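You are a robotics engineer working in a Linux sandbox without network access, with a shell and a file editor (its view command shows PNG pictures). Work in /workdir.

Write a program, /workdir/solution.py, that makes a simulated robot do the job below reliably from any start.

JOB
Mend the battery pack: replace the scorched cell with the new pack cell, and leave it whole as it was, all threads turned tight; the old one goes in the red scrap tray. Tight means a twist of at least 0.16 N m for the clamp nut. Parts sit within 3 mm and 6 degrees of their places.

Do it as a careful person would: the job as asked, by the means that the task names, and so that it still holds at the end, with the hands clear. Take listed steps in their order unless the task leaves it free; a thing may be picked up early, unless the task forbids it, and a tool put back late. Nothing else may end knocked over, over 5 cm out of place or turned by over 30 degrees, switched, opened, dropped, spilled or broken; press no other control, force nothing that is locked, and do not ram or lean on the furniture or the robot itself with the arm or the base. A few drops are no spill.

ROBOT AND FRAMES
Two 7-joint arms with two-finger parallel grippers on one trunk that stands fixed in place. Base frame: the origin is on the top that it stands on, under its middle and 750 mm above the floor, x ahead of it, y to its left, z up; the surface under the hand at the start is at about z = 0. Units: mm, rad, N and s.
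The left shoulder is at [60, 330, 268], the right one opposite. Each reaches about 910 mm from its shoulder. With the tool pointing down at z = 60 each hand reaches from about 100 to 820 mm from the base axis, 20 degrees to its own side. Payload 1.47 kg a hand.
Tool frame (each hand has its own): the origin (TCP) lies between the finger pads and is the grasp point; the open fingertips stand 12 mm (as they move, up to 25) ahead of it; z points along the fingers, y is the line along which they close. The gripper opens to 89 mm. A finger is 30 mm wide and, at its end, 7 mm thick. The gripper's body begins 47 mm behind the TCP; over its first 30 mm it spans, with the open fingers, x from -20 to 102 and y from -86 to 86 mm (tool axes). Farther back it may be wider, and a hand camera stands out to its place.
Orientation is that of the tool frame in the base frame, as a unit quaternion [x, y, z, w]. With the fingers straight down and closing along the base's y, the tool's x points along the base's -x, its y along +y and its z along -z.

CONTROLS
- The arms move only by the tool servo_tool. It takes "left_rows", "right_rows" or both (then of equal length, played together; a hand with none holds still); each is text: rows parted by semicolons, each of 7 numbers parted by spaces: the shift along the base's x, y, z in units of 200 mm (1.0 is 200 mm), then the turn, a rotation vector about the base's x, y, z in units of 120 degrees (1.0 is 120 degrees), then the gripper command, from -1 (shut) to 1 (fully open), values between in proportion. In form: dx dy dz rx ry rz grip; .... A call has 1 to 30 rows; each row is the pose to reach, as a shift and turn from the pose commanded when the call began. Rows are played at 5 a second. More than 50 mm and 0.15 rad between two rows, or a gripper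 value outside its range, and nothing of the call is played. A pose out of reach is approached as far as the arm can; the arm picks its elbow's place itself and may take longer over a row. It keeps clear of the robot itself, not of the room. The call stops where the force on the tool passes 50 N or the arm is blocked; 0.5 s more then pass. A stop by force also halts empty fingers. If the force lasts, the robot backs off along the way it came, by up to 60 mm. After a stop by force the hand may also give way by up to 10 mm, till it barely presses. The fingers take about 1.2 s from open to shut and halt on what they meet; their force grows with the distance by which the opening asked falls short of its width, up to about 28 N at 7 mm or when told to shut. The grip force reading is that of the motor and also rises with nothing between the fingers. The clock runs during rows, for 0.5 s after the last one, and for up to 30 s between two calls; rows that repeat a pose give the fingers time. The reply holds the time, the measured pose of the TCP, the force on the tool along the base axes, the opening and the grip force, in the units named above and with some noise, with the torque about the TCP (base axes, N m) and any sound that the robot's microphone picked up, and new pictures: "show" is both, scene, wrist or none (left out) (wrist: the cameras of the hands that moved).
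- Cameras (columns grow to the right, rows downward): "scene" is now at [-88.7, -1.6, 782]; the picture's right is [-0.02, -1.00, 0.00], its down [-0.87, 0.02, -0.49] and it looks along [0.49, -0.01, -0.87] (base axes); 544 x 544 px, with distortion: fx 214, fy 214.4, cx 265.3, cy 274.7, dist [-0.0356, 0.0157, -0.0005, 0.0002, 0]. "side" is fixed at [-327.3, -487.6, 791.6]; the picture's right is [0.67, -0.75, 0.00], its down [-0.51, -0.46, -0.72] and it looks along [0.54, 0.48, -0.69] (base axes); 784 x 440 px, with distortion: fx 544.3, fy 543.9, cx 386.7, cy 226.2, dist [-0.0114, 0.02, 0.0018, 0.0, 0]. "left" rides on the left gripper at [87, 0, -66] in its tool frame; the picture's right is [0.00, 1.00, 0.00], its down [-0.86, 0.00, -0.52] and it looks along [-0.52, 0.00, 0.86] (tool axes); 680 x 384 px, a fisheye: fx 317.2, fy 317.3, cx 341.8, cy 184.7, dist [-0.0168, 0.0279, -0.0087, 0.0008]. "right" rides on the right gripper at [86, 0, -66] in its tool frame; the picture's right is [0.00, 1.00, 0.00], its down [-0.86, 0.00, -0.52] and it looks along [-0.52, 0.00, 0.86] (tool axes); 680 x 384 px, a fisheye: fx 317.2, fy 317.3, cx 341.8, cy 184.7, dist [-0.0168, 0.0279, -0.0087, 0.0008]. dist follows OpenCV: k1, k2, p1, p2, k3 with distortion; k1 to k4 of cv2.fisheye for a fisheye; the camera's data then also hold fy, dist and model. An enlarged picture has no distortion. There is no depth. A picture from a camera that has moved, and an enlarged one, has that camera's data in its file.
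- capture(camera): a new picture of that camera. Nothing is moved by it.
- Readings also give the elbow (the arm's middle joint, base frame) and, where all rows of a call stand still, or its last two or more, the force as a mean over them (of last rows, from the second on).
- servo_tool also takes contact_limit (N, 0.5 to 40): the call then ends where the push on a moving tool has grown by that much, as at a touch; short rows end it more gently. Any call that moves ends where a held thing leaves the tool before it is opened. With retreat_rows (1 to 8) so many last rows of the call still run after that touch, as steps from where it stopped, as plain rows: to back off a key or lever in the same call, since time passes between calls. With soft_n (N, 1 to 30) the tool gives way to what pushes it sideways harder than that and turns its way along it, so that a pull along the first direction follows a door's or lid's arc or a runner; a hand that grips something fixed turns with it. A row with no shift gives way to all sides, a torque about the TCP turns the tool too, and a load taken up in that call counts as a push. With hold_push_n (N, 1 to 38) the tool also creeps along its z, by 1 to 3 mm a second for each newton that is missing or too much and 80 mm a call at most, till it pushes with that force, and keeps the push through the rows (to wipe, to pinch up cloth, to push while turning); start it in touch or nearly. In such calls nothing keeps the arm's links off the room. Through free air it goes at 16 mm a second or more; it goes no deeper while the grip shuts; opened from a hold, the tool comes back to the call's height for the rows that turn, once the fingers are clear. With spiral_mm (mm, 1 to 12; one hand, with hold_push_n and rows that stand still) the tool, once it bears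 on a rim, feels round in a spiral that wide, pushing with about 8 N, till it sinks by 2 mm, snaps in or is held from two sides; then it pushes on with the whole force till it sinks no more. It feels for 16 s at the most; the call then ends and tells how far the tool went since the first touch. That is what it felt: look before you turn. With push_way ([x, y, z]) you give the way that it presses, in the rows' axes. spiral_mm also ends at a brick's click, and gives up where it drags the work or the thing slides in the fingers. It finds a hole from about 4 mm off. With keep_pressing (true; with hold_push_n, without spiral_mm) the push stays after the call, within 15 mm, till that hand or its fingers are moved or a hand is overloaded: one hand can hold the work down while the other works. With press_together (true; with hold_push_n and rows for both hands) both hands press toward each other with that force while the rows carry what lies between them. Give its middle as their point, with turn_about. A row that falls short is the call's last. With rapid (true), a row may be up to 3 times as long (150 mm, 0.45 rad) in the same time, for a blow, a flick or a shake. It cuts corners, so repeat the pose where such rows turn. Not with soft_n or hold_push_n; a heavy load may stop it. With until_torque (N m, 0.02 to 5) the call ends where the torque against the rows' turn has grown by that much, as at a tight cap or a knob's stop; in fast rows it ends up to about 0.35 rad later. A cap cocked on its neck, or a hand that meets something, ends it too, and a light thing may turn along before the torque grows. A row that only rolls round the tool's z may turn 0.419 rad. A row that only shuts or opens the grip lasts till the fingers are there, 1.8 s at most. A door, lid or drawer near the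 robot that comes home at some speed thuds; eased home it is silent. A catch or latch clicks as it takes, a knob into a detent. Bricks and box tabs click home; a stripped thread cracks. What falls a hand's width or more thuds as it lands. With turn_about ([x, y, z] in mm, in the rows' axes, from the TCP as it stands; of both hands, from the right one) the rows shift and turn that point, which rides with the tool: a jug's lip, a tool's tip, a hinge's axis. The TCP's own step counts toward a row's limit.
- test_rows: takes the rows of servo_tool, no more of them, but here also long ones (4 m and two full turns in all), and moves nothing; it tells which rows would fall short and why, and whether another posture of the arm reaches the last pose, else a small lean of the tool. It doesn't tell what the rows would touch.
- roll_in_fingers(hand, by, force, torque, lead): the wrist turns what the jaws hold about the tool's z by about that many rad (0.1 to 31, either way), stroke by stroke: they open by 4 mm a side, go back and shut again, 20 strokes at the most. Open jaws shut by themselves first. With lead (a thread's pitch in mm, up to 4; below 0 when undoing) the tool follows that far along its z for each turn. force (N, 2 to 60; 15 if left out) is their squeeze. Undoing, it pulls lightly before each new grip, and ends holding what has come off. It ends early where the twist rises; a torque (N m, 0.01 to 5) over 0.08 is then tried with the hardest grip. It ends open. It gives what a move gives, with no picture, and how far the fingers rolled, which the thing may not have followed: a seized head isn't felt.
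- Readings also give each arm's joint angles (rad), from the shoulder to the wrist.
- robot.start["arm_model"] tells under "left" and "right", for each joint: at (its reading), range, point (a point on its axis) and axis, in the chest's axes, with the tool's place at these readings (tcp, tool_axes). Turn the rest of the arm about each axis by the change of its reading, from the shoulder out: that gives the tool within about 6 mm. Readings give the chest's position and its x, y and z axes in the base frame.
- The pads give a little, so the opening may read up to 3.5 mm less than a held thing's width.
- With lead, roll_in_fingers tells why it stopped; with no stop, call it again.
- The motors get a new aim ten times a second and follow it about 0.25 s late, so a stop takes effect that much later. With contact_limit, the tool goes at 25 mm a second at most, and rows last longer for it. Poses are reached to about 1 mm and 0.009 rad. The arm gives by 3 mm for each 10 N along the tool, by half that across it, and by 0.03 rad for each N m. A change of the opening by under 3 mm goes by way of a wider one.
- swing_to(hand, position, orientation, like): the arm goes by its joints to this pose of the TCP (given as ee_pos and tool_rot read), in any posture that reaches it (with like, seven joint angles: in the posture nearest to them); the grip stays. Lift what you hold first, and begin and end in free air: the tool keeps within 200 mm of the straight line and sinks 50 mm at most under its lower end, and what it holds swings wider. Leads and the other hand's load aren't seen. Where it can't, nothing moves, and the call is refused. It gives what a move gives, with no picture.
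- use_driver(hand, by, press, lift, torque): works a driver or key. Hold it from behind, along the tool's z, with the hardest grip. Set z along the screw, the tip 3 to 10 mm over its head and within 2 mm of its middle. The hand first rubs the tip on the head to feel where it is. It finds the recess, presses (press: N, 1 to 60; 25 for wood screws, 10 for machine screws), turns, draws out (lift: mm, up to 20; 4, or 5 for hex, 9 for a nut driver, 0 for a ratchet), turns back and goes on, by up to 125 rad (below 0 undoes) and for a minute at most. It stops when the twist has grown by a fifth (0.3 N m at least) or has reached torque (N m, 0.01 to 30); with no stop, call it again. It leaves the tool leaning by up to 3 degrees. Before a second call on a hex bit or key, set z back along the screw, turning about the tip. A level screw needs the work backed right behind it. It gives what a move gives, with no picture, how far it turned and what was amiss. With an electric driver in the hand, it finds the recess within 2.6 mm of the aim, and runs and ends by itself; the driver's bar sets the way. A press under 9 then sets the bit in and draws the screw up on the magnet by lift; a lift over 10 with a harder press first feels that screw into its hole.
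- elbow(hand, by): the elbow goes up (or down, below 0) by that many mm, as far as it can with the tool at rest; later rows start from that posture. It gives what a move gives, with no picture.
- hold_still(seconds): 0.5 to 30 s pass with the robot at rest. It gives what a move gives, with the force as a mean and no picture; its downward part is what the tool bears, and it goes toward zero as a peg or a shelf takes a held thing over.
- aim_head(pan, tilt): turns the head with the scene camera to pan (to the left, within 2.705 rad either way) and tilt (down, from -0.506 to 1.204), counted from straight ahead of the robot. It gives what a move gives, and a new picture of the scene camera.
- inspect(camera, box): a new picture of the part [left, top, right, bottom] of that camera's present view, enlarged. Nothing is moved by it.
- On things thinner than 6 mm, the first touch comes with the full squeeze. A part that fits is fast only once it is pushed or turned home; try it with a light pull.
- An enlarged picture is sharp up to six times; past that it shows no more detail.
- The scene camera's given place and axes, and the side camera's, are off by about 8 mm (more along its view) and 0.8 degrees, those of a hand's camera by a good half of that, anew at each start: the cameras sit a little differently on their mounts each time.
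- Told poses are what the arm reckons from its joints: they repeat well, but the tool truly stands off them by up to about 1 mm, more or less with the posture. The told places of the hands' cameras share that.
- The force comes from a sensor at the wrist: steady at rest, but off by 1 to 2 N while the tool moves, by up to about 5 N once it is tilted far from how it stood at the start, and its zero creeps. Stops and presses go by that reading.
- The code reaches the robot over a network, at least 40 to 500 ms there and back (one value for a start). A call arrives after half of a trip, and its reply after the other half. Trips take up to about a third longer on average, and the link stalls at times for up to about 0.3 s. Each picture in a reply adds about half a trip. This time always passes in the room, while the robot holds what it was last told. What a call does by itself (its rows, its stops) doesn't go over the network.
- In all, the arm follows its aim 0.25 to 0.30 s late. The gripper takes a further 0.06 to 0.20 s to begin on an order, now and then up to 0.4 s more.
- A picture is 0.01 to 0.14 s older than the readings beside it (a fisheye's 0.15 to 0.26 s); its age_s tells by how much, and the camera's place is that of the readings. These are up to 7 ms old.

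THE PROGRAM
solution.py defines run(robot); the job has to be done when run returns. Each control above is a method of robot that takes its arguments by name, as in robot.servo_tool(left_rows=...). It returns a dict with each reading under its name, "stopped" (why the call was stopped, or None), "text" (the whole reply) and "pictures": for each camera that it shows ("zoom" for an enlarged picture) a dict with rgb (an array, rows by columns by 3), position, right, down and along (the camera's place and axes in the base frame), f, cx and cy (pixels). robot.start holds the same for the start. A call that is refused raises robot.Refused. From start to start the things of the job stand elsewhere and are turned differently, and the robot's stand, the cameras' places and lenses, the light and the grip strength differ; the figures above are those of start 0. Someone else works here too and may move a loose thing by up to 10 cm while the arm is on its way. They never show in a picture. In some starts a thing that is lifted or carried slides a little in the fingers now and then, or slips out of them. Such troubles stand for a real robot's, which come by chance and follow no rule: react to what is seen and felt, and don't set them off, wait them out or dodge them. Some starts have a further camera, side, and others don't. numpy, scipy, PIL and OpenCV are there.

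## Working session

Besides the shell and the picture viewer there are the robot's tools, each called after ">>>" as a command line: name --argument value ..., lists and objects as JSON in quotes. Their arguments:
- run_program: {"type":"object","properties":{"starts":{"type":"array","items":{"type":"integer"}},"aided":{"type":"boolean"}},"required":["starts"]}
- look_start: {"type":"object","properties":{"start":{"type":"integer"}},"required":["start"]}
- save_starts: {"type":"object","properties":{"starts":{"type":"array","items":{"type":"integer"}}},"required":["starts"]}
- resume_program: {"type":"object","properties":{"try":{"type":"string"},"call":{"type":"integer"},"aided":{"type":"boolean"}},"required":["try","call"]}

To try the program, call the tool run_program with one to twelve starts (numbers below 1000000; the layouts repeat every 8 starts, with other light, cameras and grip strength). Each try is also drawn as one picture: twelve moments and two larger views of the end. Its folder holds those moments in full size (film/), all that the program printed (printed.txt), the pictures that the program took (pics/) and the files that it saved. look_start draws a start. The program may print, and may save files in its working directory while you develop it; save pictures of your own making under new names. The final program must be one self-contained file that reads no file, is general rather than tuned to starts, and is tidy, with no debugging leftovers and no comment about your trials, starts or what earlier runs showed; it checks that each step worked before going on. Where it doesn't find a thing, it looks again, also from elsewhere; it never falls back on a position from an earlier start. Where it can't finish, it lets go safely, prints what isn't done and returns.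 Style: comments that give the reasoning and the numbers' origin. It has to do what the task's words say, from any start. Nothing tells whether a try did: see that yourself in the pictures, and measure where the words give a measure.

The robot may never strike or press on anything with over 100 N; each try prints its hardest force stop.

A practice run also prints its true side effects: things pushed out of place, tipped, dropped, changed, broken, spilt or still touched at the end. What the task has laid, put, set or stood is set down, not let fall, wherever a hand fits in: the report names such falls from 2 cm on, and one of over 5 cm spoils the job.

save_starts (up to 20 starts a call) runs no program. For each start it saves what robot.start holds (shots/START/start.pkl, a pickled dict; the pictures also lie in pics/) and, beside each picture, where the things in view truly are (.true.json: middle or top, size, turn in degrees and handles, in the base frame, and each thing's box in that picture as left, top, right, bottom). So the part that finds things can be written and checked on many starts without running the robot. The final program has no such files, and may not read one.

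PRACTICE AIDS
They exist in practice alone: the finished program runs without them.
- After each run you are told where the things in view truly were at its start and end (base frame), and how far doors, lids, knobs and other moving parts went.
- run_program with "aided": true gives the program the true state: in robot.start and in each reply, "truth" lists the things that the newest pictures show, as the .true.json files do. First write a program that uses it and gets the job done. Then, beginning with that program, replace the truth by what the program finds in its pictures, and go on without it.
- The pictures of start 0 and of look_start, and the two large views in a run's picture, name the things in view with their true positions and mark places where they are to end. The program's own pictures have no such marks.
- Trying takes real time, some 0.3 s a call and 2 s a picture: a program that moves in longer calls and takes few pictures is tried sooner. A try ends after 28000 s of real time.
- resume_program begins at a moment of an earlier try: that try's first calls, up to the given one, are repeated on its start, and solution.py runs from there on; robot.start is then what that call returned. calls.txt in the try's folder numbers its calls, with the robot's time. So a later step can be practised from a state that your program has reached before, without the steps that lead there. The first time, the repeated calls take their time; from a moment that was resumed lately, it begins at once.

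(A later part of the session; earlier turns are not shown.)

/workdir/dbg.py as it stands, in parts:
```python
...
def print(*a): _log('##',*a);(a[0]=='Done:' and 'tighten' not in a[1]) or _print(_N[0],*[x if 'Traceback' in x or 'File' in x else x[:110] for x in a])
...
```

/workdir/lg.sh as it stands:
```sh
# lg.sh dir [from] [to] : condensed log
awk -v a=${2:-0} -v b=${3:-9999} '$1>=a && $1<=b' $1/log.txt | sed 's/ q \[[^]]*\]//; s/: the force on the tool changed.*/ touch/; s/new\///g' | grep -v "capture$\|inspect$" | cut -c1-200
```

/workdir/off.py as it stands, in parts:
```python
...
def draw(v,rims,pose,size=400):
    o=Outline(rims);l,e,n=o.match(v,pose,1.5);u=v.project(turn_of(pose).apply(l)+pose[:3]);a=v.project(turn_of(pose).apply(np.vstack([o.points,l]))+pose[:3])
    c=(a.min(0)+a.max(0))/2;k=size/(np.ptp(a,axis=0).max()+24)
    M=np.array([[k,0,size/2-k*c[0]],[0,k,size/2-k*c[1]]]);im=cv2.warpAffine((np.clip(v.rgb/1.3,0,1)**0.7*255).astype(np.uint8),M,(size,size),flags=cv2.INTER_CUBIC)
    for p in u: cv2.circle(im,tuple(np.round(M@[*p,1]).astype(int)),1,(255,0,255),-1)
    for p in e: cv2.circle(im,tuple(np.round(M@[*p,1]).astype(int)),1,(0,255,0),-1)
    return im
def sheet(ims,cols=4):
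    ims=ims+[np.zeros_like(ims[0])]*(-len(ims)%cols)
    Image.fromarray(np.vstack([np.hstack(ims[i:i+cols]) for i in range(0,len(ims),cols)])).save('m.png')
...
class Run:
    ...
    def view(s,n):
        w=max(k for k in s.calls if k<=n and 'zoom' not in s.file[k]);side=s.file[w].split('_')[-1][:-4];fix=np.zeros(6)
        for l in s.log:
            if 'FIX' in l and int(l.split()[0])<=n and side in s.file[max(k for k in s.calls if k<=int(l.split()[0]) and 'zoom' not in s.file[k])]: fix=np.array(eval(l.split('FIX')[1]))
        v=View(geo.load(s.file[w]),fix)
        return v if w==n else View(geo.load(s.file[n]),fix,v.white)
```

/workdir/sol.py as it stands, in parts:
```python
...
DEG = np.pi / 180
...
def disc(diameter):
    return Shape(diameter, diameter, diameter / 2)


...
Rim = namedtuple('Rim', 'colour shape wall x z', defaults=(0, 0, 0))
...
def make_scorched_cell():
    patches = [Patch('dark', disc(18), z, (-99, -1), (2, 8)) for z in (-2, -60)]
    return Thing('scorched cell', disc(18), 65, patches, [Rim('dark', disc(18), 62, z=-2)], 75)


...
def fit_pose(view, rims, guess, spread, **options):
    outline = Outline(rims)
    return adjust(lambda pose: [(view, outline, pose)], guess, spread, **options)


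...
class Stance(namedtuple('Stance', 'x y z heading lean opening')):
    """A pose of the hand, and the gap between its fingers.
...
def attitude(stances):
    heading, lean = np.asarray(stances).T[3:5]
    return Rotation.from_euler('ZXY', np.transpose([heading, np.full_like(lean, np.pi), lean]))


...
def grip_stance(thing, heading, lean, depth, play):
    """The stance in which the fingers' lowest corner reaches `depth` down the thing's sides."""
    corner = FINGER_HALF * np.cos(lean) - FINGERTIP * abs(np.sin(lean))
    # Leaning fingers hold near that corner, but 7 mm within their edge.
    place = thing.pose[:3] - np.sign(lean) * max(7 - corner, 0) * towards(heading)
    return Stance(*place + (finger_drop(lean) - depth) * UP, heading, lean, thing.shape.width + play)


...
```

>>> run_program --starts '[38,39,40,41,42,43,44,45,46,47]' --aided true

```text
start 38: the program ran to its end; ended at 572 s after 273 calls; force stops 0; side effects: none; picture: runs/026_start38/film.png
truly, at the start (base frame, mm): battery pack base middle [131.0, 42.0, 59.0], turned -96.0 degrees; pack cell middle [135.0, 80.0, 42.0], turned -96.0 degrees; pack cell middle [132.0, 55.0, 42.0], turned -96.0 degrees; pack cell middle [224.0, 338.0, 37.0], turned -88.0 degrees; pack cell middle [127.0, 3.0, 42.0], turned -96.0 degrees; cell spacer middle [131.0, 42.0, 60.0], turned -96.0 degrees; copper bus bar middle [131.0, 42.0, 78.0], turned -96.0 degrees; pressure pad middle [131.0, 42.0, 85.0], turned -96.0 degrees; protection board middle [131.0, 42.0, 94.0], turned -96.0 degrees; pack lid middle [131.0, 42.0, 102.0], turned -96.0 degrees; clamp nut middle [137.0, 105.0, 114.0], turned -96.0 degrees; clamp nut middle [124.0, -22.0, 114.0], turned -96.0 degrees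; scorched cell middle [129.0, 29.0, 42.0], turned -96.0 degrees; red scrap tray top [200.0, -299.0, 4.0], turned -116.0 degrees; leaflet middle [318.0, 15.0, 133.0], turned -90.0 degrees; dust blower middle [328.0, 335.0, 56.0], turned -85.0 degrees
truly, at the end (base frame, mm): battery pack base middle [130.0, 40.0, 59.0], turned -95.0 degrees; pack cell middle [134.0, 79.0, 43.0], turned -95.0 degrees; pack cell middle [131.0, 53.0, 43.0], turned -95.0 degrees; pack cell middle [224.0, 338.0, 37.0], turned -88.0 degrees; pack cell middle [126.0, 2.0, 43.0], turned -95.0 degrees; cell spacer middle [130.0, 40.0, 60.0], turned -95.0 degrees; copper bus bar middle [487.0, -654.0, 3.0], turned 180.0 degrees; pressure pad middle [510.0, -533.0, 4.0], turned 90.0 degrees; protection board middle [438.0, -533.0, 6.0], turned 90.0 degrees; pack lid middle [378.0, -329.0, 5.0], turned -90.0 degrees; clamp nut middle [283.0, -437.0, 8.0], turned 108.0 degrees; clamp nut middle [305.0, -353.0, 8.0], turned 110.0 degrees; scorched cell middle [198.0, -300.0, 37.0], turned -168.0 degrees; red scrap tray top [200.0, -300.0, 4.0], turned -116.0 degrees; dust blower middle [328.0, 335.0, 56.0], turned -85.0 degrees; leaflet middle [547.0, 445.0, 133.0], turned -90.0 degrees
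270 Giving up: the red tray is nowhere to be seen
270 Not done: putting the scorched cell in the red tray; fitting the new cell; fitting the bus bar; fitting the pressure pad

start 39: the program ran to its end; ended at 536 s after 271 calls; force stops 0; side effects: none; picture: runs/026_start39/film.png
truly, at the start (base frame, mm): battery pack base middle [125.0, 14.0, 59.0], turned -82.0 degrees; pack cell middle [120.0, 53.0, 42.0], turned -82.0 degrees; pack cell middle [123.0, 27.0, 42.0], turned -82.0 degrees; pack cell middle [170.0, 324.0, 37.0], turned -109.0 degrees; pack cell middle [130.0, -25.0, 42.0], turned -82.0 degrees; cell spacer middle [125.0, 14.0, 60.0], turned -82.0 degrees; copper bus bar middle [125.0, 14.0, 78.0], turned -82.0 degrees; pressure pad middle [125.0, 14.0, 85.0], turned -82.0 degrees; protection board middle [125.0, 14.0, 94.0], turned -82.0 degrees; pack lid middle [125.0, 14.0, 102.0], turned -82.0 degrees; clamp nut middle [117.0, 77.0, 114.0], turned -82.0 degrees; clamp nut middle [133.0, -50.0, 114.0], turned -82.0 degrees; scorched cell middle [127.0, 1.0, 42.0], turned -82.0 degrees; red scrap tray top [223.0, -371.0, 4.0], turned -105.0 degrees; cloth tray middle [543.0, -255.0, 11.0], turned -90.0 degrees; leaflet middle [318.0, 15.0, 133.0], turned -90.0 degrees
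truly, at the end (base frame, mm): battery pack base middle [125.0, 13.0, 59.0], turned -82.0 degrees; pack cell middle [119.0, 51.0, 43.0], turned -82.0 degrees; pack cell middle [123.0, 26.0, 43.0], turned -82.0 degrees; pack cell middle [170.0, 324.0, 37.0], turned -109.0 degrees; pack cell middle [130.0, -26.0, 43.0], turned -82.0 degrees; cell spacer middle [124.0, 12.0, 60.0], turned -82.0 degrees; copper bus bar middle [488.0, -654.0, 3.0], turned 180.0 degrees; pressure pad middle [510.0, -534.0, 4.0], turned 90.0 degrees; protection board middle [439.0, -535.0, 6.0], turned 90.0 degrees; pack lid middle [377.0, -330.0, 5.0], turned -90.0 degrees; clamp nut middle [307.0, -354.0, 8.0], turned 32.0 degrees; clamp nut middle [294.0, -415.0, 8.0], turned 36.0 degrees; scorched cell middle [222.0, -372.0, 37.0], turned 166.0 degrees; red scrap tray top [223.0, -371.0, 4.0], turned -105.0 degrees; dust blower middle [328.0, 335.0, 56.0], turned -85.0 degrees; leaflet middle [547.0, 445.0, 133.0], turned -90.0 degrees
268 Giving up: the red tray is nowhere to be seen
268 Not done: putting the scorched cell in the red tray; fitting the new cell; fitting the bus bar; fitting the pressure pad

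start 40: the program ran to its end; ended at 563 s after 281 calls; force stops 0; side effects: none; picture: runs/026_start40/film.png
truly, at the start (base frame, mm): battery pack base middle [125.0, 43.0, 59.0], turned -83.0 degrees; pack cell middle [121.0, 81.0, 42.0], turned -83.0 degrees; pack cell middle [124.0, 56.0, 42.0], turned -83.0 degrees; pack cell middle [221.0, 313.0, 37.0], turned -66.0 degrees; pack cell middle [130.0, 4.0, 42.0], turned -83.0 degrees; cell spacer middle [125.0, 43.0, 60.0], turned -83.0 degrees; copper bus bar middle [125.0, 43.0, 78.0], turned -83.0 degrees; pressure pad middle [125.0, 43.0, 85.0], turned -83.0 degrees; protection board middle [125.0, 43.0, 94.0], turned -83.0 degrees; pack lid middle [125.0, 43.0, 102.0], turned -83.0 degrees; clamp nut middle [118.0, 106.0, 114.0], turned -83.0 degrees; clamp nut middle [133.0, -21.0, 114.0], turned -83.0 degrees; scorched cell middle [127.0, 30.0, 42.0], turned -83.0 degrees; red scrap tray top [200.0, -357.0, 4.0], turned -75.0 degrees; leaflet middle [319.0, 2.0, 133.0], turned -90.0 degrees; dust blower middle [328.0, 335.0, 56.0], turned -85.0 degrees
truly, at the end (base frame, mm): battery pack base middle [126.0, 41.0, 59.0], turned -83.0 degrees; pack cell middle [121.0, 80.0, 43.0], turned -83.0 degrees; pack cell middle [124.0, 54.0, 43.0], turned -83.0 degrees; pack cell middle [221.0, 313.0, 37.0], turned -66.0 degrees; pack cell middle [130.0, 3.0, 43.0], turned -83.0 degrees; cell spacer middle [126.0, 41.0, 60.0], turned -83.0 degrees; copper bus bar middle [498.0, -535.0, 3.0], turned 90.0 degrees; pressure pad middle [438.0, -533.0, 4.0], turned 90.0 degrees; protection board middle [295.0, -474.0, 6.0], turned 180.0 degrees; pack lid middle [378.0, -330.0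, 5.0], turned 90.0 degrees; clamp nut middle [306.0, -353.0, 8.0], turned 120.0 degrees; clamp nut middle [307.0, -306.0, 8.0], turned -46.0 degrees; scorched cell middle [198.0, -358.0, 37.0], turned 169.0 degrees; red scrap tray top [200.0, -357.0, 4.0], turned -75.0 degrees; dust blower middle [328.0, 335.0, 56.0], turned -85.0 degrees; leaflet middle [547.0, 445.0, 133.0], turned -90.0 degrees
278 Giving up: the red tray is nowhere to be seen
278 Not done: putting the scorched cell in the red tray; fitting the new cell; fitting the bus bar; fitting the pressure pad

start 41: the program ran to its end; ended at 590 s after 280 calls; force stops 0; side effects: none; picture: runs/026_start41/film.png
truly, at the start (base frame, mm): battery pack base middle [131.0, 45.0, 59.0], turned -83.0 degrees; pack cell middle [126.0, 83.0, 42.0], turned -83.0 degrees; pack cell middle [129.0, 58.0, 42.0], turned -83.0 degrees; pack cell middle [170.0, 326.0, 37.0], turned -86.0 degrees; pack cell middle [136.0, 6.0, 42.0], turned -83.0 degrees; cell spacer middle [131.0, 45.0, 60.0], turned -83.0 degrees; copper bus bar middle [131.0, 45.0, 78.0], turned -83.0 degrees; pressure pad middle [131.0, 45.0, 85.0], turned -83.0 degrees; protection board middle [131.0, 45.0, 94.0], turned -83.0 degrees; pack lid middle [131.0, 45.0, 102.0], turned -83.0 degrees; clamp nut middle [123.0, 108.0, 114.0], turned -83.0 degrees; clamp nut middle [139.0, -19.0, 114.0], turned -83.0 degrees; scorched cell middle [132.0, 32.0, 42.0], turned -83.0 degrees; red scrap tray top [189.0, -347.0, 4.0], turned -124.0 degrees; leaflet middle [318.0, 15.0, 133.0], turned -90.0 degrees; dust blower middle [328.0, 335.0, 56.0], turned -85.0 degrees
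truly, at the end (base frame, mm): battery pack base middle [131.0, 44.0, 59.0], turned -83.0 degrees; pack cell middle [126.0, 83.0, 43.0], turned -83.0 degrees; pack cell middle [129.0, 57.0, 43.0], turned -83.0 degrees; pack cell middle [170.0, 326.0, 37.0], turned -86.0 degrees; pack cell middle [135.0, 6.0, 43.0], turned -83.0 degrees; cell spacer middle [131.0, 44.0, 60.0], turned -83.0 degrees; copper bus bar middle [487.0, -654.0, 3.0], turned 180.0 degrees; pressure pad middle [511.0, -533.0, 4.0], turned 90.0 degrees; protection board middle [438.0, -534.0, 6.0], turned 90.0 degrees; pack lid middle [378.0, -329.0, 5.0], turned -90.0 degrees; clamp nut middle [282.0, -437.0, 8.0], turned 118.0 degrees; clamp nut middle [306.0, -353.0, 8.0], turned 123.0 degrees; scorched cell middle [187.0, -346.0, 37.0], turned 173.0 degrees; red scrap tray top [189.0, -347.0, 4.0], turned -124.0 degrees; dust blower middle [328.0, 335.0, 56.0], turned -85.0 degrees; leaflet middle [547.0, 445.0, 133.0], turned -90.0 degrees
277 Giving up: the red tray is nowhere to be seen
277 Not done: putting the scorched cell in the red tray; fitting the new cell; fitting the bus bar; fitting the pressure pad

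start 42: the program ran to its end; ended at 578 s after 268 calls; force stops 0; side effects: none; picture: runs/026_start42/film.png
truly, at the start (base frame, mm): battery pack base middle [139.0, 31.0, 59.0], turned -95.0 degrees; pack cell middle [142.0, 70.0, 42.0], turned -95.0 degrees; pack cell middle [140.0, 44.0, 42.0], turned -95.0 degrees; pack cell middle [200.0, 304.0, 37.0], turned -57.0 degrees; pack cell middle [135.0, -8.0, 42.0], turned -95.0 degrees; cell spacer middle [139.0, 31.0, 60.0], turned -95.0 degrees; pressure pad middle [139.0, 31.0, 85.0], turned -95.0 degrees; protection board middle [139.0, 31.0, 94.0], turned -95.0 degrees; pack lid middle [139.0, 31.0, 102.0], turned -95.0 degrees; clamp nut middle [145.0, 95.0, 114.0], turned -95.0 degrees; clamp nut middle [133.0, -33.0, 114.0], turned -95.0 degrees; scorched cell middle [137.0, 18.0, 42.0], turned -95.0 degrees; red scrap tray top [210.0, -329.0, 4.0], turned -106.0 degrees; leaflet middle [318.0, 15.0, 133.0], turned -90.0 degrees; cloth tray middle [543.0, -255.0, 11.0], turned -90.0 degrees; dust blower middle [328.0, 335.0, 56.0], turned -85.0 degrees
truly, at the end (base frame, mm): battery pack base middle [138.0, 29.0, 59.0], turned -95.0 degrees; pack cell middle [142.0, 68.0, 43.0], turned -95.0 degrees; pack cell middle [140.0, 42.0, 43.0], turned -95.0 degrees; pack cell middle [200.0, 304.0, 37.0], turned -57.0 degrees; pack cell middle [135.0, -9.0, 43.0], turned -95.0 degrees; cell spacer middle [138.0, 29.0, 60.0], turned -95.0 degrees; copper bus bar middle [488.0, -653.0, 3.0], turned 180.0 degrees; pressure pad middle [510.0, -534.0, 4.0], turned 90.0 degrees; protection board middle [438.0, -535.0, 6.0], turned 90.0 degrees; pack lid middle [379.0,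 -329.0, 5.0], turned -90.0 degrees; clamp nut middle [282.0, -438.0, 8.0], turned 111.0 degrees; clamp nut middle [306.0, -354.0, 8.0], turned 110.0 degrees; scorched cell middle [208.0, -330.0, 37.0], turned -180.0 degrees; red scrap tray top [210.0, -329.0, 4.0], turned -106.0 degrees; dust blower middle [328.0, 335.0, 56.0], turned -85.0 degrees; leaflet middle [547.0, 445.0, 133.0], turned -90.0 degrees
265 Giving up: the red tray is nowhere to be seen
265 Not done: putting the scorched cell in the red tray; fitting the new cell; fitting the bus bar; fitting the pressure pad

start 43: the program ran to its end; ended at 600 s after 276 calls; force stops 0; side effects: none; picture: runs/026_start43/film.png
truly, at the start (base frame, mm): battery pack base middle [108.0, -10.0, 59.0], turned -89.0 degrees; pack cell middle [107.0, 29.0, 42.0], turned -89.0 degrees; pack cell middle [108.0, 3.0, 42.0], turned -89.0 degrees; pack cell middle [201.0, 337.0, 37.0], turned -112.0 degrees; pack cell middle [109.0, -49.0, 42.0], turned -89.0 degrees; cell spacer middle [108.0, -10.0, 60.0], turned -89.0 degrees; copper bus bar middle [108.0, -10.0, 78.0], turned -89.0 degrees; pressure pad middle [108.0, -10.0, 85.0], turned -89.0 degrees; protection board middle [108.0, -10.0, 94.0], turned -89.0 degrees; pack lid middle [108.0, -10.0, 102.0], turned -89.0 degrees; clamp nut middle [106.0, 54.0, 114.0], turned -89.0 degrees; clamp nut middle [110.0, -74.0, 114.0], turned -89.0 degrees; scorched cell middle [108.0, -23.0, 42.0], turned -89.0 degrees; red scrap tray top [204.0, -347.0, 4.0], turned -64.0 degrees; leaflet middle [301.0, -9.0, 133.0], turned -89.0 degrees; cloth tray middle [543.0, -255.0, 11.0], turned -90.0 degrees
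truly, at the end (base frame, mm): battery pack base middle [108.0, -11.0, 59.0], turned -88.0 degrees; pack cell middle [107.0, 28.0, 43.0], turned -88.0 degrees; pack cell middle [107.0, 2.0, 43.0], turned -88.0 degrees; pack cell middle [201.0, 337.0, 37.0], turned -112.0 degrees; pack cell middle [109.0, -50.0, 43.0], turned -88.0 degrees; cell spacer middle [108.0, -11.0, 60.0], turned -88.0 degrees; copper bus bar middle [487.0, -654.0, 3.0], turned 180.0 degrees; pressure pad middle [510.0, -533.0, 4.0], turned 90.0 degrees; protection board middle [438.0, -535.0, 6.0], turned 90.0 degrees; pack lid middle [378.0, -329.0, 5.0], turned 90.0 degrees; clamp nut middle [282.0, -438.0, 8.0], turned 118.0 degrees; clamp nut middle [306.0, -355.0, 8.0], turned 30.0 degrees; scorched cell middle [204.0, -349.0, 37.0], turned 173.0 degrees; red scrap tray top [204.0, -347.0, 4.0], turned -64.0 degrees; dust blower middle [328.0, 335.0, 56.0], turned -85.0 degrees; leaflet middle [547.0, 445.0, 133.0], turned -90.0 degrees
273 Giving up: the red tray is nowhere to be seen
273 Not done: putting the scorched cell in the red tray; fitting the new cell; fitting the bus bar; fitting the pressure pad

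start 44: the program ran to its end; ended at 545 s after 275 calls; force stops 0; side effects: none; picture: runs/026_start44/film.png
truly, at the start (base frame, mm): battery pack base middle [136.0, 47.0, 59.0], turned -99.0 degrees; pack cell middle [142.0, 86.0, 42.0], turned -99.0 degrees; pack cell middle [138.0, 60.0, 42.0], turned -99.0 degrees; pack cell middle [219.0, 300.0, 37.0], turned -82.0 degrees; pack cell middle [130.0, 9.0, 42.0], turned -99.0 degrees; cell spacer middle [136.0, 47.0, 60.0], turned -99.0 degrees; copper bus bar middle [136.0, 47.0, 78.0], turned -99.0 degrees; pressure pad middle [136.0, 47.0, 85.0], turned -99.0 degrees; protection board middle [136.0, 47.0, 94.0], turned -99.0 degrees; pack lid middle [136.0, 47.0, 102.0], turned -99.0 degrees; clamp nut middle [146.0, 110.0, 114.0], turned -99.0 degrees; clamp nut middle [126.0, -16.0, 114.0], turned -99.0 degrees; scorched cell middle [134.0, 34.0, 42.0], turned -99.0 degrees; red scrap tray top [183.0, -311.0, 4.0], turned -97.0 degrees; leaflet middle [318.0, 15.0, 133.0], turned -90.0 degrees; dust blower middle [328.0, 335.0, 56.0], turned -85.0 degrees
truly, at the end (base frame, mm): battery pack base middle [136.0, 46.0, 59.0], turned -98.0 degrees; pack cell middle [142.0, 85.0, 43.0], turned -98.0 degrees; pack cell middle [138.0, 59.0, 43.0], turned -98.0 degrees; pack cell middle [219.0, 300.0, 37.0], turned -82.0 degrees; pack cell middle [130.0, 8.0, 43.0], turned -98.0 degrees; cell spacer middle [136.0, 46.0, 60.0], turned -99.0 degrees; copper bus bar middle [486.0, -655.0, 3.0], turned 180.0 degrees; pressure pad middle [511.0, -534.0, 4.0], turned 90.0 degrees; protection board middle [440.0, -535.0, 6.0], turned 90.0 degrees; pack lid middle [378.0,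 -330.0, 5.0], turned -90.0 degrees; clamp nut middle [282.0, -439.0, 8.0], turned 107.0 degrees; clamp nut middle [307.0, -354.0, 8.0], turned 107.0 degrees; scorched cell middle [182.0, -310.0, 37.0], turned -171.0 degrees; red scrap tray top [183.0, -311.0, 4.0], turned -97.0 degrees; dust blower middle [328.0, 335.0, 56.0], turned -85.0 degrees; leaflet middle [547.0, 445.0, 133.0], turned -90.0 degrees
272 Giving up: the red tray is nowhere to be seen
272 Not done: putting the scorched cell in the red tray; fitting the new cell; fitting the bus bar; fitting the pressure pad

start 45: the program ran to its end; ended at 528 s after 272 calls; force stops 0; side effects: none; picture: runs/026_start45/film.png
truly, at the start (base frame, mm): battery pack base middle [143.0, 35.0, 59.0], turned -93.0 degrees; pack cell middle [145.0, 74.0, 42.0], turned -93.0 degrees; pack cell middle [144.0, 48.0, 42.0], turned -93.0 degrees; pack cell middle [225.0, 306.0, 37.0], turned -77.0 degrees; pack cell middle [141.0, -4.0, 42.0], turned -93.0 degrees; cell spacer middle [143.0, 35.0, 60.0], turned -93.0 degrees; copper bus bar middle [143.0, 35.0, 78.0], turned -93.0 degrees; pressure pad middle [143.0, 35.0, 85.0], turned -93.0 degrees; protection board middle [143.0, 35.0, 94.0], turned -93.0 degrees; pack lid middle [143.0, 35.0, 102.0], turned -93.0 degrees; clamp nut middle [146.0, 99.0, 114.0], turned -93.0 degrees; clamp nut middle [140.0, -29.0, 114.0], turned -93.0 degrees; scorched cell middle [143.0, 22.0, 42.0], turned -93.0 degrees; red scrap tray top [225.0, -331.0, 4.0], turned -59.0 degrees; leaflet middle [318.0, 15.0, 133.0], turned -90.0 degrees; dust blower middle [328.0, 335.0, 56.0], turned -85.0 degrees
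truly, at the end (base frame, mm): battery pack base middle [144.0, 35.0, 59.0], turned -92.0 degrees; pack cell middle [145.0, 74.0, 43.0], turned -92.0 degrees; pack cell middle [145.0, 48.0, 43.0], turned -92.0 degrees; pack cell middle [225.0, 306.0, 37.0], turned -77.0 degrees; pack cell middle [143.0, -4.0, 43.0], turned -92.0 degrees; cell spacer middle [144.0, 35.0, 60.0], turned -92.0 degrees; copper bus bar middle [486.0, -654.0, 3.0], turned -180.0 degrees; pressure pad middle [497.0, -534.0, 4.0], turned 90.0 degrees; protection board middle [426.0, -523.0, 6.0], turned 90.0 degrees; pack lid middle [353.0, -402.0, 5.0], turned -90.0 degrees; clamp nut middle [281.0, -438.0, 8.0], turned 117.0 degrees; clamp nut middle [307.0, -294.0, 8.0], turned 27.0 degrees; scorched cell middle [224.0, -331.0, 37.0], turned -180.0 degrees; red scrap tray top [225.0, -331.0, 4.0], turned -59.0 degrees; dust blower middle [328.0, 335.0, 56.0], turned -85.0 degrees; leaflet middle [547.0, 445.0, 133.0], turned -90.0 degrees
269 Giving up: the red tray is nowhere to be seen
269 Not done: putting the scorched cell in the red tray; fitting the new cell; fitting the bus bar; fitting the pressure pad

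start 46: the program ran to its end; ended at 535 s after 272 calls; force stops 0; side effects: none; picture: runs/026_start46/film.png
truly, at the start (base frame, mm): battery pack base middle [131.0, 42.0, 59.0], turned -96.0 degrees; pack cell middle [135.0, 80.0, 42.0], turned -96.0 degrees; pack cell middle [132.0, 54.0, 42.0], turned -96.0 degrees; pack cell middle [225.0, 338.0, 37.0], turned -88.0 degrees; pack cell middle [127.0, 3.0, 42.0], turned -96.0 degrees; cell spacer middle [131.0, 42.0, 60.0], turned -96.0 degrees; copper bus bar middle [131.0, 42.0, 78.0], turned -96.0 degrees; pressure pad middle [131.0, 42.0, 85.0], turned -96.0 degrees; protection board middle [131.0, 42.0, 94.0], turned -96.0 degrees; pack lid middle [131.0, 42.0, 102.0], turned -96.0 degrees; clamp nut middle [137.0, 105.0, 114.0], turned -96.0 degrees; clamp nut middle [124.0, -22.0, 114.0], turned -96.0 degrees; scorched cell middle [129.0, 29.0, 42.0], turned -96.0 degrees; red scrap tray top [200.0, -300.0, 4.0], turned -116.0 degrees; leaflet middle [318.0, 15.0, 133.0], turned -90.0 degrees; dust blower middle [328.0, 335.0, 56.0], turned -85.0 degrees
truly, at the end (base frame, mm): battery pack base middle [130.0, 39.0, 59.0], turned -96.0 degrees; pack cell middle [134.0, 78.0, 43.0], turned -96.0 degrees; pack cell middle [131.0, 52.0, 43.0], turned -96.0 degrees; pack cell middle [225.0, 338.0, 37.0], turned -88.0 degrees; pack cell middle [126.0, 1.0, 43.0], turned -96.0 degrees; cell spacer middle [130.0, 39.0, 60.0], turned -96.0 degrees; copper bus bar middle [487.0, -655.0, 3.0], turned 180.0 degrees; pressure pad middle [511.0, -533.0, 4.0], turned 90.0 degrees; protection board middle [438.0, -535.0, 6.0], turned 90.0 degrees; pack lid middle [379.0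, -330.0, 5.0], turned -90.0 degrees; clamp nut middle [281.0, -438.0, 8.0], turned 20.0 degrees; clamp nut middle [307.0, -354.0, 8.0], turned 112.0 degrees; scorched cell middle [198.0, -300.0, 37.0], turned -168.0 degrees; red scrap tray top [200.0, -300.0, 4.0], turned -116.0 degrees; dust blower middle [328.0, 335.0, 56.0], turned -85.0 degrees; leaflet middle [547.0, 445.0, 133.0], turned -90.0 degrees
269 Giving up: the red tray is nowhere to be seen
269 Not done: putting the scorched cell in the red tray; fitting the new cell; fitting the bus bar; fitting the pressure pad

start 47: the program ran to its end; ended at 652 s after 274 calls; force stops 0; side effects: none; picture: runs/026_start47/film.png
truly, at the start (base frame, mm): battery pack base middle [125.0, 14.0, 59.0], turned -82.0 degrees; pack cell middle [120.0, 53.0, 42.0], turned -82.0 degrees; pack cell middle [123.0, 27.0, 42.0], turned -82.0 degrees; pack cell middle [170.0, 324.0, 37.0], turned -109.0 degrees; pack cell middle [130.0, -25.0, 42.0], turned -82.0 degrees; cell spacer middle [125.0, 14.0, 60.0], turned -82.0 degrees; copper bus bar middle [125.0, 14.0, 78.0], turned -82.0 degrees; pressure pad middle [125.0, 14.0, 85.0], turned -82.0 degrees; protection board middle [125.0, 14.0, 94.0], turned -82.0 degrees; pack lid middle [125.0, 14.0, 102.0], turned -82.0 degrees; clamp nut middle [117.0, 77.0, 114.0], turned -82.0 degrees; clamp nut middle [133.0, -50.0, 114.0], turned -82.0 degrees; scorched cell middle [127.0, 1.0, 42.0], turned -82.0 degrees; red scrap tray top [223.0, -371.0, 4.0], turned -105.0 degrees; leaflet middle [318.0, 15.0, 133.0], turned -90.0 degrees; folded t-shirt middle [540.0, 98.0, 31.0], turned 1.0 degrees
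truly, at the end (base frame, mm): battery pack base middle [126.0, 13.0, 59.0], turned -82.0 degrees; pack cell middle [121.0, 52.0, 43.0], turned -82.0 degrees; pack cell middle [124.0, 26.0, 43.0], turned -82.0 degrees; pack cell middle [170.0, 324.0, 37.0], turned -109.0 degrees; pack cell middle [131.0, -25.0, 43.0], turned -82.0 degrees; cell spacer middle [126.0, 13.0, 60.0], turned -82.0 degrees; copper bus bar middle [499.0, -534.0, 3.0], turned 90.0 degrees; pressure pad middle [438.0, -533.0, 4.0], turned 90.0 degrees; protection board middle [402.0, -330.0, 6.0], turned 90.0 degrees; pack lid middle [330.0, -294.0, 5.0], turned 90.0 degrees; clamp nut middle [294.0, -414.0, 8.0], turned 27.0 degrees; clamp nut middle [247.0, -498.0, 8.0], turned 140.0 degrees; scorched cell middle [222.0, -372.0, 37.0], turned 166.0 degrees; red scrap tray top [223.0, -371.0, 4.0], turned -105.0 degrees; dust blower middle [328.0, 335.0, 56.0], turned -85.0 degrees; leaflet middle [547.0, 445.0, 133.0], turned -90.0 degrees
271 Giving up: the red tray is nowhere to be seen
271 Not done: putting the scorched cell in the red tray; fitting the new cell; fitting the bus bar; fitting the pressure pad
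```

```bash
cd /workdir && bash lg.sh runs/026_start38 205 250 | cut -c1-170; grep -h "##" runs/026_start*/log.txt | grep -v "Done:\|Giving\|Not done" | cut -c1-150
```

```text
205 t460 take_off/park/set_down r [ 484.6 -654.8 55.9] f [-0.5 -0.1 0.2] tq 0.01 w 25.5 g 0.0  
206 t462 take_off/locate/lookouts/travel r [ 486.9 -654.5 95.7] f [-0.7 0.2 0. ] tq 0.01 w 38.5 g 0.0  
208 t462 SIGHT bus bar [ 487.4 -654.6 6. -0.2 0. ] 0.95 0.95 0.95 0.95 ERR [ 0.4 -0.6 0. ] -0.2 tilt 0
208 t462 ## Done: taking off the bus bar
208 t462 ROUTE [ 487. -655. 161. -0. 0.] [ 278. -427. 161. 42. 0.] [130. 40. 161. 85. 0.]
209 t469 find_scorched_cell/see_pack/locate/lookouts/travel r [129.5 40.1 154.3] f [-1. 0.1 0.1] tq 0.0 w 54.3 g 0.1  
211 t469 SIGHT spacer [130.4 40.4 64. 84.9 0. ] 0.72 0.72 0.72 0.73 ERR [0.4 0.4 0. ] -0.1 tilt 0
211 t469 ## Done: finding the scorched cell
212 t472 scrap/see_pack/locate/lookouts/travel r [130.4 40.2 154.3] f [-0.5 -0.1 0.1] tq 0.01 w 54.3 g 0.0  
214 t472 SIGHT spacer [130.1 40. 64. 84.8 0. ] 0.71 0.71 0.71 0.71 ERR [0.1 0. 0. ] -0.2 tilt 0
215 t475 scrap/take/reach_down/travel r [129.1 28.4 119.4] f [-0.2 -0.1 0.1] tq 0.02 w 26.0 g 0.0  
216 t476 scrap/take/reach_down/settle r [129.1 28.3 119.4] f [-0.5 0.1 0.2] tq 0.03 w 26.0 g 0.2  
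217 t478 scrap/take/reach_down/feel r [128.6 29. 94.6] f [-0.4 0. 0.3] tq 0.03 w 26.0 g 0.0  
218 t480 scrap/take/grasp/set_opening r [128.6 29. 94.7] f [-0.4 -0.1 0.3] tq 0.02 w 18.5 g 28.2  
219 t482 scrap/take/lift_load/lift_out r [128.6 28.6 96.4] f [-0.2 -0.1 -0.5] tq 0.02 w 18.5 g 28.4  
220 t483 scrap/take/lift_load/lift_out r [128.5 28.8 99.4] f [-0.5 -0.1 -0.5] tq 0.03 w 18.5 g 27.7  
221 t486 scrap/take/lift_load/lift_out r [128.7 28.9 169.4] f [-0.3 -0.2 -0.3] tq 0.01 w 18.5 g 28.3  
221 t486 ROUTE [129. 29. 213. 85. -20.] [ 165. -136. 213. 85. -10.] [ 200. -301. 213. 85. 0.]
222 t490 scrap/locate/lookouts/travel r [ 199.9 -301.4 182.2] f [-0.2 0. -0.6] tq 0.01 w 18.5 g 27.8  
224 t490 SIGHT red tray [ 199.5 -299.7 26. 64.3 0. ] 0.80 0.80 0.80 0.66 ERR [-0.5 -0.7 0. ] 0.3 tilt None
225 t495 scrap/set_down/travel r [ 200.9 -298.4 123.9] f [-0.3 0.3 -0.3] tq 0.03 w 18.5 g 28.0  
227 t495 HOLD scorched cell [-0.6 0.7 21.3] [ 0. -26.3] 0.46 0.75 0.25 0.54 0.71 ERR [-5.6 -1.7 -1. ] 0.0 tilt 1
227 t495 PRIOR scorched cell ERR [ 0.2 -0.4 -0.8] 0.0 tilt 1
228 t496 scrap/set_down r [ 209.8 -296.8 112.8] f [-0.6 0.6 -0.6] tq 0.07 w 18.5 g 27.7  
229 t500 scrap/set_down/feel r [ 208.9 -296.6 88.6] f [-0.5 0.2 0.7] tq 0.04 w 18.5 g 28.3 stopped in row 15 (right hand) touch
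230 t501 scrap/set_down/release/set_opening r [ 208.9 -296.5 88.6] f [-1. 0.4 0.3] tq 0.06 w 26.0 g 0.0  
231 t503 scrap/set_down r [ 209.4 -296.5 118.6] f [-1.2 0.5 0.1] tq 0.06 w 26.0 g 0.1  
232 t505 scrap/locate/lookouts/travel r [ 199.4 -299.7 182.2] f [-0.6 0. -0. ] tq 0.01 w 56.3 g 0.2  
233 t505 SIGHT red tray False  False
234 t508 scrap/locate/lookouts/travel r [ 199.1 -300.2 276. ] f [-0.5 0.1 0.1] tq 0.01 w 56.3 g 0.1  
235 t508 SIGHT red tray False  False
235 t508 ROUTE [ 199. -300. 276. 12. 0.] [ 215. -315. 303. 12. 0.] [ 230. -330. 330. 12. 0.]
236 t510 scrap/locate/lookouts/travel r [ 230.1 -330.2 330.2] f [-0.3 -0.5 0.3] tq 0.0 w 56.3 g 0.0  
237 t510 SIGHT red tray False  False
237 t510 ROUTE [ 230. -330. 330. 12. 0.] [ 175. -230. 330. 12. 0.] [ 120. -130. 330. 12. 0.]
238 t514 scrap/locate/lookouts/travel r [ 119.6 -130.2 330.1] f [-0.7 0.3 -0.2] tq 0.01 w 56.3 g 0.1  
239 t514 SIGHT red tray False  False
239 t514 ROUTE [ 120. -130. 330. 12. 0.] [ 270. -230. 330. 12. 0.] [ 420. -330. 330. 12. 0.]
240 t518 scrap/locate/lookouts/travel r [ 420.4 -330.8 330.1] f [-0.1 -0.3 -0. ] tq 0.01 w 56.3 g 0.0  
242 t518 SIGHT red tray [ 200.8 -300.9 26. 64.3 0. ] 0.52 0.46 0.54 0.62 ERR [ 0.8 -0.9 0. ] 0.3 tilt None
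242 t518 ROUTE [ 420. -330. 330. 12. 0.] [ 310. -315. 256. 12. 0.] [ 201. -301. 182. 12. 0.]
243 t522 scrap/locate/travel r [ 200.9 -301.2 181.7] f [-1. 0.1 -0.5] tq 0.02 w 56.3 g 0.1  
244 t522 SIGHT red tray False  False
244 t522 ROUTE [ 201. -301. 182. 12. 0.] [ 225. -410. 256. 12. 0.] [ 250. -520. 330. 12. 0.]
245 t525 scrap/locate/lookouts/travel r [ 249.6 -520.6 330.4] f [-0.5 -0.4 0.1] tq 0.0 w 56.3 g 0.0  
247 t525 SIGHT red tray [ 199.9 -300.8 26. 64.4 0. ] 0.91 0.91 0.90 0.90 ERR [-0.1 -0.8 0. ] 0.4 tilt None
247 t525 ROUTE [ 250. -520. 330. 12. 0.] [ 225. -410. 256. 12. 0.] [ 200. -301. 182. 12. 0.]
248 t529 scrap/locate/travel r [ 199.6 -301.6 181.9] f [-0.5 0.8 -0.3] tq 0.01 w 56.3 g 0.1  
249 t529 SIGHT red tray False  False
249 t529 ROUTE [ 200. -301. 182. 12. 0.] [ 325. -420. 256. 12. 0.] [ 450. -540. 330. 12. 0.]
250 t533 scrap/locate/lookouts/travel r [ 449.7 -540.3 329.6] f [-0.3 -0.3 0.1] tq 0.01 w 56.3 g 0.2  
```

```bash
cd /workdir && for d in runs/026_start*; do echo $d; grep -h "HOLD\|PRIOR" $d/log.txt | grep -v nut | grep "scorched" | cut -c1-140; done; cat off.py; ls runs/026_start38/pics | head -5;  ls runs/026_start38/pics | sed -n 70,90p
```

```text
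runs/026_start38
227 t495 HOLD scorched cell [-0.6 0.7 21.3] [ 0. -26.3] 0.46 0.75 0.25 0.54 0.71 ERR [-5.6 -1.7 -1. ] 0.0 tilt 1
227 t495 PRIOR scorched cell ERR [ 0.2 -0.4 -0.8] 0.0 tilt 1
runs/026_start39
230 t473 HOLD scorched cell [-0.6 0.1 21.2] [ 0. -24.7] 0.50 0.75 0.29 0.62 0.42 ERR [-5.2 2.1 -1. ] 0.0 tilt 1
230 t473 PRIOR scorched cell ERR [ 0.3 0.2 -0.3] 0.0 tilt 1
runs/026_start40
231 t492 HOLD scorched cell [-0.4 0.8 19.8] [ 0. -26.3] 0.54 0.88 0.17 0.50 0.46 ERR [-6.7 0.3 -0.5] 0.0 tilt 0
231 t492 PRIOR scorched cell ERR [-0.7 -0.3 -0.4] 0.0 tilt 0
runs/026_start41
233 t511 HOLD scorched cell [-0.4 0.6 20.5] [ 0. -26.] 0.46 0.79 0.21 0.54 0.54 ERR [-6.2 -0.1 -0.2] 0.0 tilt 0
233 t511 PRIOR scorched cell ERR [-0.3 -0.4 -0.3] 0.0 tilt 0
runs/026_start42
225 t502 HOLD scorched cell [ 0.4 0.3 20.9] [ 0. -26.3] 0.46 0.83 0.17 0.58 0.58 ERR [-6.1 0.1 -0.3] 0.0 tilt 1
225 t502 PRIOR scorched cell ERR [-0.3 0.3 -0. ] 0.0 tilt 1
runs/026_start43
230 t520 HOLD scorched cell [ 4.5 0.4 17. ] [ 0. -21.] 0.50 0.92 0.08 0.58 0.54 ERR [ 0.2 -0.6 1.6] 0.0 tilt 1
230 t520 PRIOR scorched cell ERR [ 0.6 -0.2 0.1] 0.0 tilt 1
runs/026_start44
228 t473 HOLD scorched cell [-0.2 0.4 21.2] [ 0. -25.9] 0.54 0.88 0.12 0.50 0.67 ERR [-6.2 -1.6 -0.7] 0.0 tilt 1
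228 t473 PRIOR scorched cell ERR [-0.6 -0.7 -0. ] 0.0 tilt 1
runs/026_start45
229 t463 HOLD scorched cell [-0.1 -0.2 21. ] [ 0. -25.3] 0.54 0.83 0.08 0.58 0.58 ERR [-5.1 -0.1 -0.2] 0.0 tilt 1
229 t463 PRIOR scorched cell ERR [ 1. -0.2 0.1] 0.0 tilt 1
runs/026_start46
228 t469 HOLD scorched cell [-0.4 0.6 20.5] [ 0. -26.1] 0.50 0.83 0.21 0.21 0.58 ERR [-6.8 -1.3 -0.6] 0.0 tilt 1
228 t469 PRIOR scorched cell ERR [-1. 0.4 -0.8] 0.0 tilt 1
runs/026_start47
233 t571 HOLD scorched cell [ 0.3 -1. 20.5] [ 0. -25.7] 0.25 0.83 0.25 0.58 0.54 ERR [-5.9 2.3 -1.3] 0.0 tilt 1
233 t571 PRIOR scorched cell ERR [-0.5 -0.4 -0.4] 0.0 tilt 1
import glob,sys,time,json,numpy as np,cv2
from PIL import Image
import geo
from sol import *
np.set_printoptions(precision=2,suppress=True,linewidth=200)
def pics(s,tag): return [geo.load(f) for f in sorted(glob.glob(f'runs/016_start{s}/v???_{tag}.png'))]
def true(c,name,near=None):
    ts=[t for t in c['truth'] if t['name']==name];near=c['tcp'] if near is None else near
    t=min(ts,key=lambda t:np.linalg.norm(np.array(t['centre'])-near));return np.array([*t['centre'][:2],t['foot_top_z'][1]-2*(name=='protection board'),t['yaw']*DEG,0,0])
def diff(p,t): return np.r_[p[:3]-t[:3],wrap(p[3]-t[3],np.pi)/DEG,p[4:]/DEG]
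def draw(v,rims,pose,size=400):
    o=Outline(rims);l,e,n=o.match(v,pose,1.5);u=v.project(turn_of(pose).apply(l)+pose[:3]);a=v.project(turn_of(pose).apply(np.vstack([o.points,l]))+pose[:3])
    c=(a.min(0)+a.max(0))/2;k=size/(np.ptp(a,axis=0).max()+24)
    M=np.array([[k,0,size/2-k*c[0]],[0,k,size/2-k*c[1]]]);im=cv2.warpAffine((np.clip(v.rgb/1.3,0,1)**0.7*255).astype(np.uint8),M,(size,size),flags=cv2.INTER_CUBIC)
    for p in u: cv2.circle(im,tuple(np.round(M@[*p,1]).astype(int)),1,(255,0,255),-1)
    for p in e: cv2.circle(im,tuple(np.round(M@[*p,1]).astype(int)),1,(0,255,0),-1)
    return im
def sheet(ims,cols=4):
    ims=ims+[np.zeros_like(ims[0])]*(-len(ims)%cols)
    Image.fromarray(np.vstack([np.hstack(ims[i:i+cols]) for i in range(0,len(ims),cols)])).save('m.png')
import re
class Run:
    def __init__(s,d):
        s.d=d;s.log=open(d+'/log.txt').read().split('\n');files=[f for f in sorted(glob.glob(d+'/pics/*.png'),key=lambda f:int(f.split('/')[-1].split('_')[0])) if '/000_' not in f]
        s.calls=[int(l.split()[0]) for l in s.log if l.endswith(('capture','inspect','aim_head'))];s.file=dict(zip(s.calls,files))
    def view(s,n):
        w=max(k for k in s.calls if k<=n and 'zoom' not in s.file[k]);side=s.file[w].split('_')[-1][:-4];fix=np.zeros(6)
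        for l in s.log:
            if 'FIX' in l and int(l.split()[0])<=n and side in s.file[max(k for k in s.calls if k<=int(l.split()[0]) and 'zoom' not in s.file[k])]: fix=np.array(eval(l.split('FIX')[1]))
        v=View(geo.load(s.file[w]),fix)
        return v if w==n else View(geo.load(s.file[n]),fix,v.white)
000_left.json
000_left.png
000_right.json
000_right.png
000_scene.json
063_zoom.png
101_right.json
101_right.png
102_zoom.json
102_zoom.png
109_right.json
109_right.png
110_zoom.json
110_zoom.png
112_right.json
112_right.png
113_zoom.json
113_zoom.png
147_right.json
147_right.png
148_zoom.json
148_zoom.png
154_right.json
154_right.png
155_zoom.json
155_zoom.png
```

```bash
cd /workdir && cat > t10.py <<'E'
from off import *
ims=[]
for s,n in ((38,227),(40,231),(43,230),(47,233)):
    r=Run(f'runs/026_start{s}')
    print(sorted(r.file.items())[-3:])
    f=glob.glob(f'runs/026_start{s}/pics/{n}_zoom.png')
    print(f)
    im=np.array(Image.open(f[0]).convert('RGB'));ims.append(cv2.resize(im,(400,400)))
sheet(ims)
E
python3 t10.py
```

```text
[(266, 'runs/026_start38/pics/308_left.png'), (268, 'runs/026_start38/pics/310_left.png'), (270, 'runs/026_start38/pics/312_left.png')]
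['runs/026_start38/pics/227_zoom.png']
[(275, 'runs/026_start40/pics/316_zoom.png'), (277, 'runs/026_start40/pics/318_left.png'), (278, 'runs/026_start40/pics/319_zoom.png')]
[]Traceback (most recent call last):
  File "/workdir/t10.py", line 8, in <module>
    im=np.array(Image.open(f[0]).convert('RGB'));ims.append(cv2.resize(im,(400,400)))
                           ~^^^
IndexError: list index out of range
```

```bash
cd /workdir && cat > t10.py <<'E'
from off import *
ims=[]
for s,n in ((38,227),(40,231),(43,230),(47,233)):
    r=Run(f'runs/026_start{s}')
    im=np.array(Image.open(r.file[n]).convert('RGB'));ims.append(cv2.resize(im,(400,400)))
sheet(ims)
E
python3 t10.py
```

```text
(no output)
```

View /workdir/m.png

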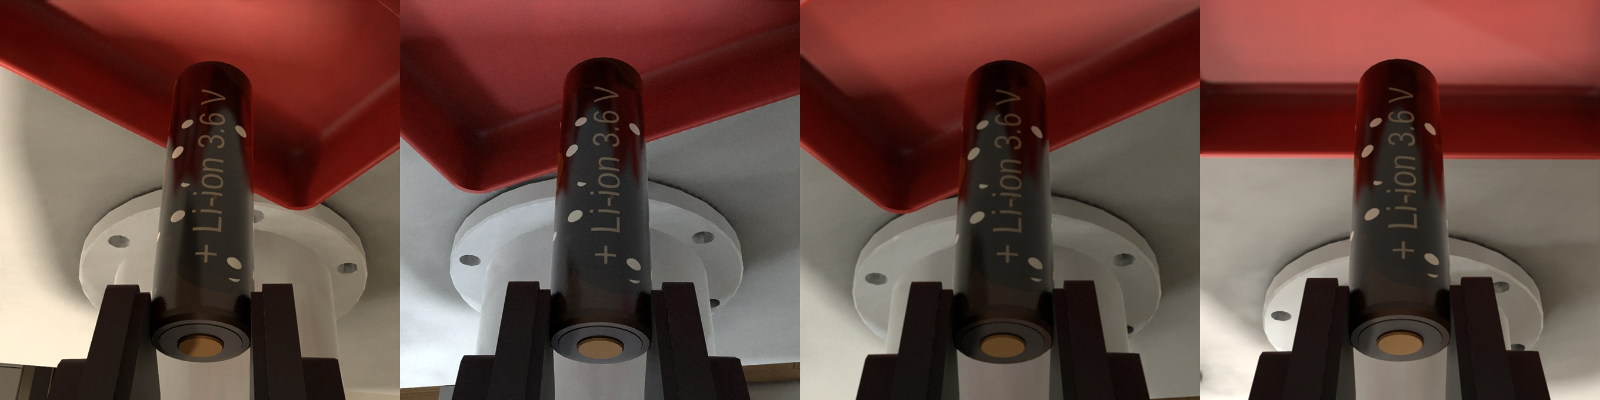

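```bash
cd /workdir && cat > t10.py <<'E'
from off import *
ims=[]
cell=make_scorched_cell();cell.pose=np.zeros(6)
g=grip_stance(cell,0,-20*DEG,9.5,8);off=attitude(g).inv().apply(-g.point);print(off)
data=[]
for s in range(38,48):
    r=Run(f'runs/026_start{s}')
    i=[k for k,l in enumerate(r.log) if 'PRIOR scorched' in l][0];n=int(r.log[i].split()[0])
    err=np.array(r.log[i].split('[')[1].split(']')[0].split(),float)
    l=[l for l in r.log[:i] if 'set_down/travel' in l][-1];tcp=np.array(l.split('[')[1].split(']')[0].split(),float)
    w=r.view(n-1);v=r.view(n);y=np.array(w.lens['right']);h=np.arctan2(y[0],-y[1])
    pose=np.r_[tcp+attitude(Stance(0,0,0,h,-20*DEG,0)).apply(off),h,0,0]
    data.append((v,pose))
    if len(ims)<4: ims.append(draw(v,cell.rims,pose))
sheet(ims)
for d,z,wall in ((18,-2,62),(18.5,-2,62),(19,-2,62),(18.5,-1.3,63),(19,-1.3,63),(19,-2,63),(19,-3,61),(19.5,-2,62)):
    rims=[Rim('dark',disc(d),wall,z=z)]
    res=[fit_pose(v,rims,p,(0.5,0.5,0,0,0,0),reaches=(2.5,1.5,1.5)) for v,p in data]
    print(d,z,wall,np.array([q for p,q in res]))
E
python3 t10.py
```

```text
[ 5.17 -0.   18.47]
18 -2 62 [0.46 0.17 0.5  0.42 0.17 0.46 0.5  0.62 0.42 0.25]
18.5 -2 62 [0.5  0.17 0.62 0.42 0.33 0.5  0.54 0.58 0.46 0.29]
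19 -2 62 [0.5  0.12 0.46 0.42 0.54 0.42 0.54 0.54 0.38 0.29]
18.5 -1.3 63 [0.75 0.17 0.5  0.46 0.83 0.83 0.75 0.88 0.54 0.58]
19 -1.3 63 [0.75 0.21 0.38 0.67 0.75 0.58 0.75 0.5  0.5  0.54]
19 -2 63 [0.62 0.04 0.21 0.17 0.54 0.12 0.58 0.25 0.17 0.29]
19 -3 61 [0.38 0.08 0.38 0.33 0.42 0.25 0.42 0.54 0.42 0.29]
19.5 -2 62 [0.71 0.12 0.33 0.38 0.62 0.29 0.58 0.54 0.33 0.29]
```

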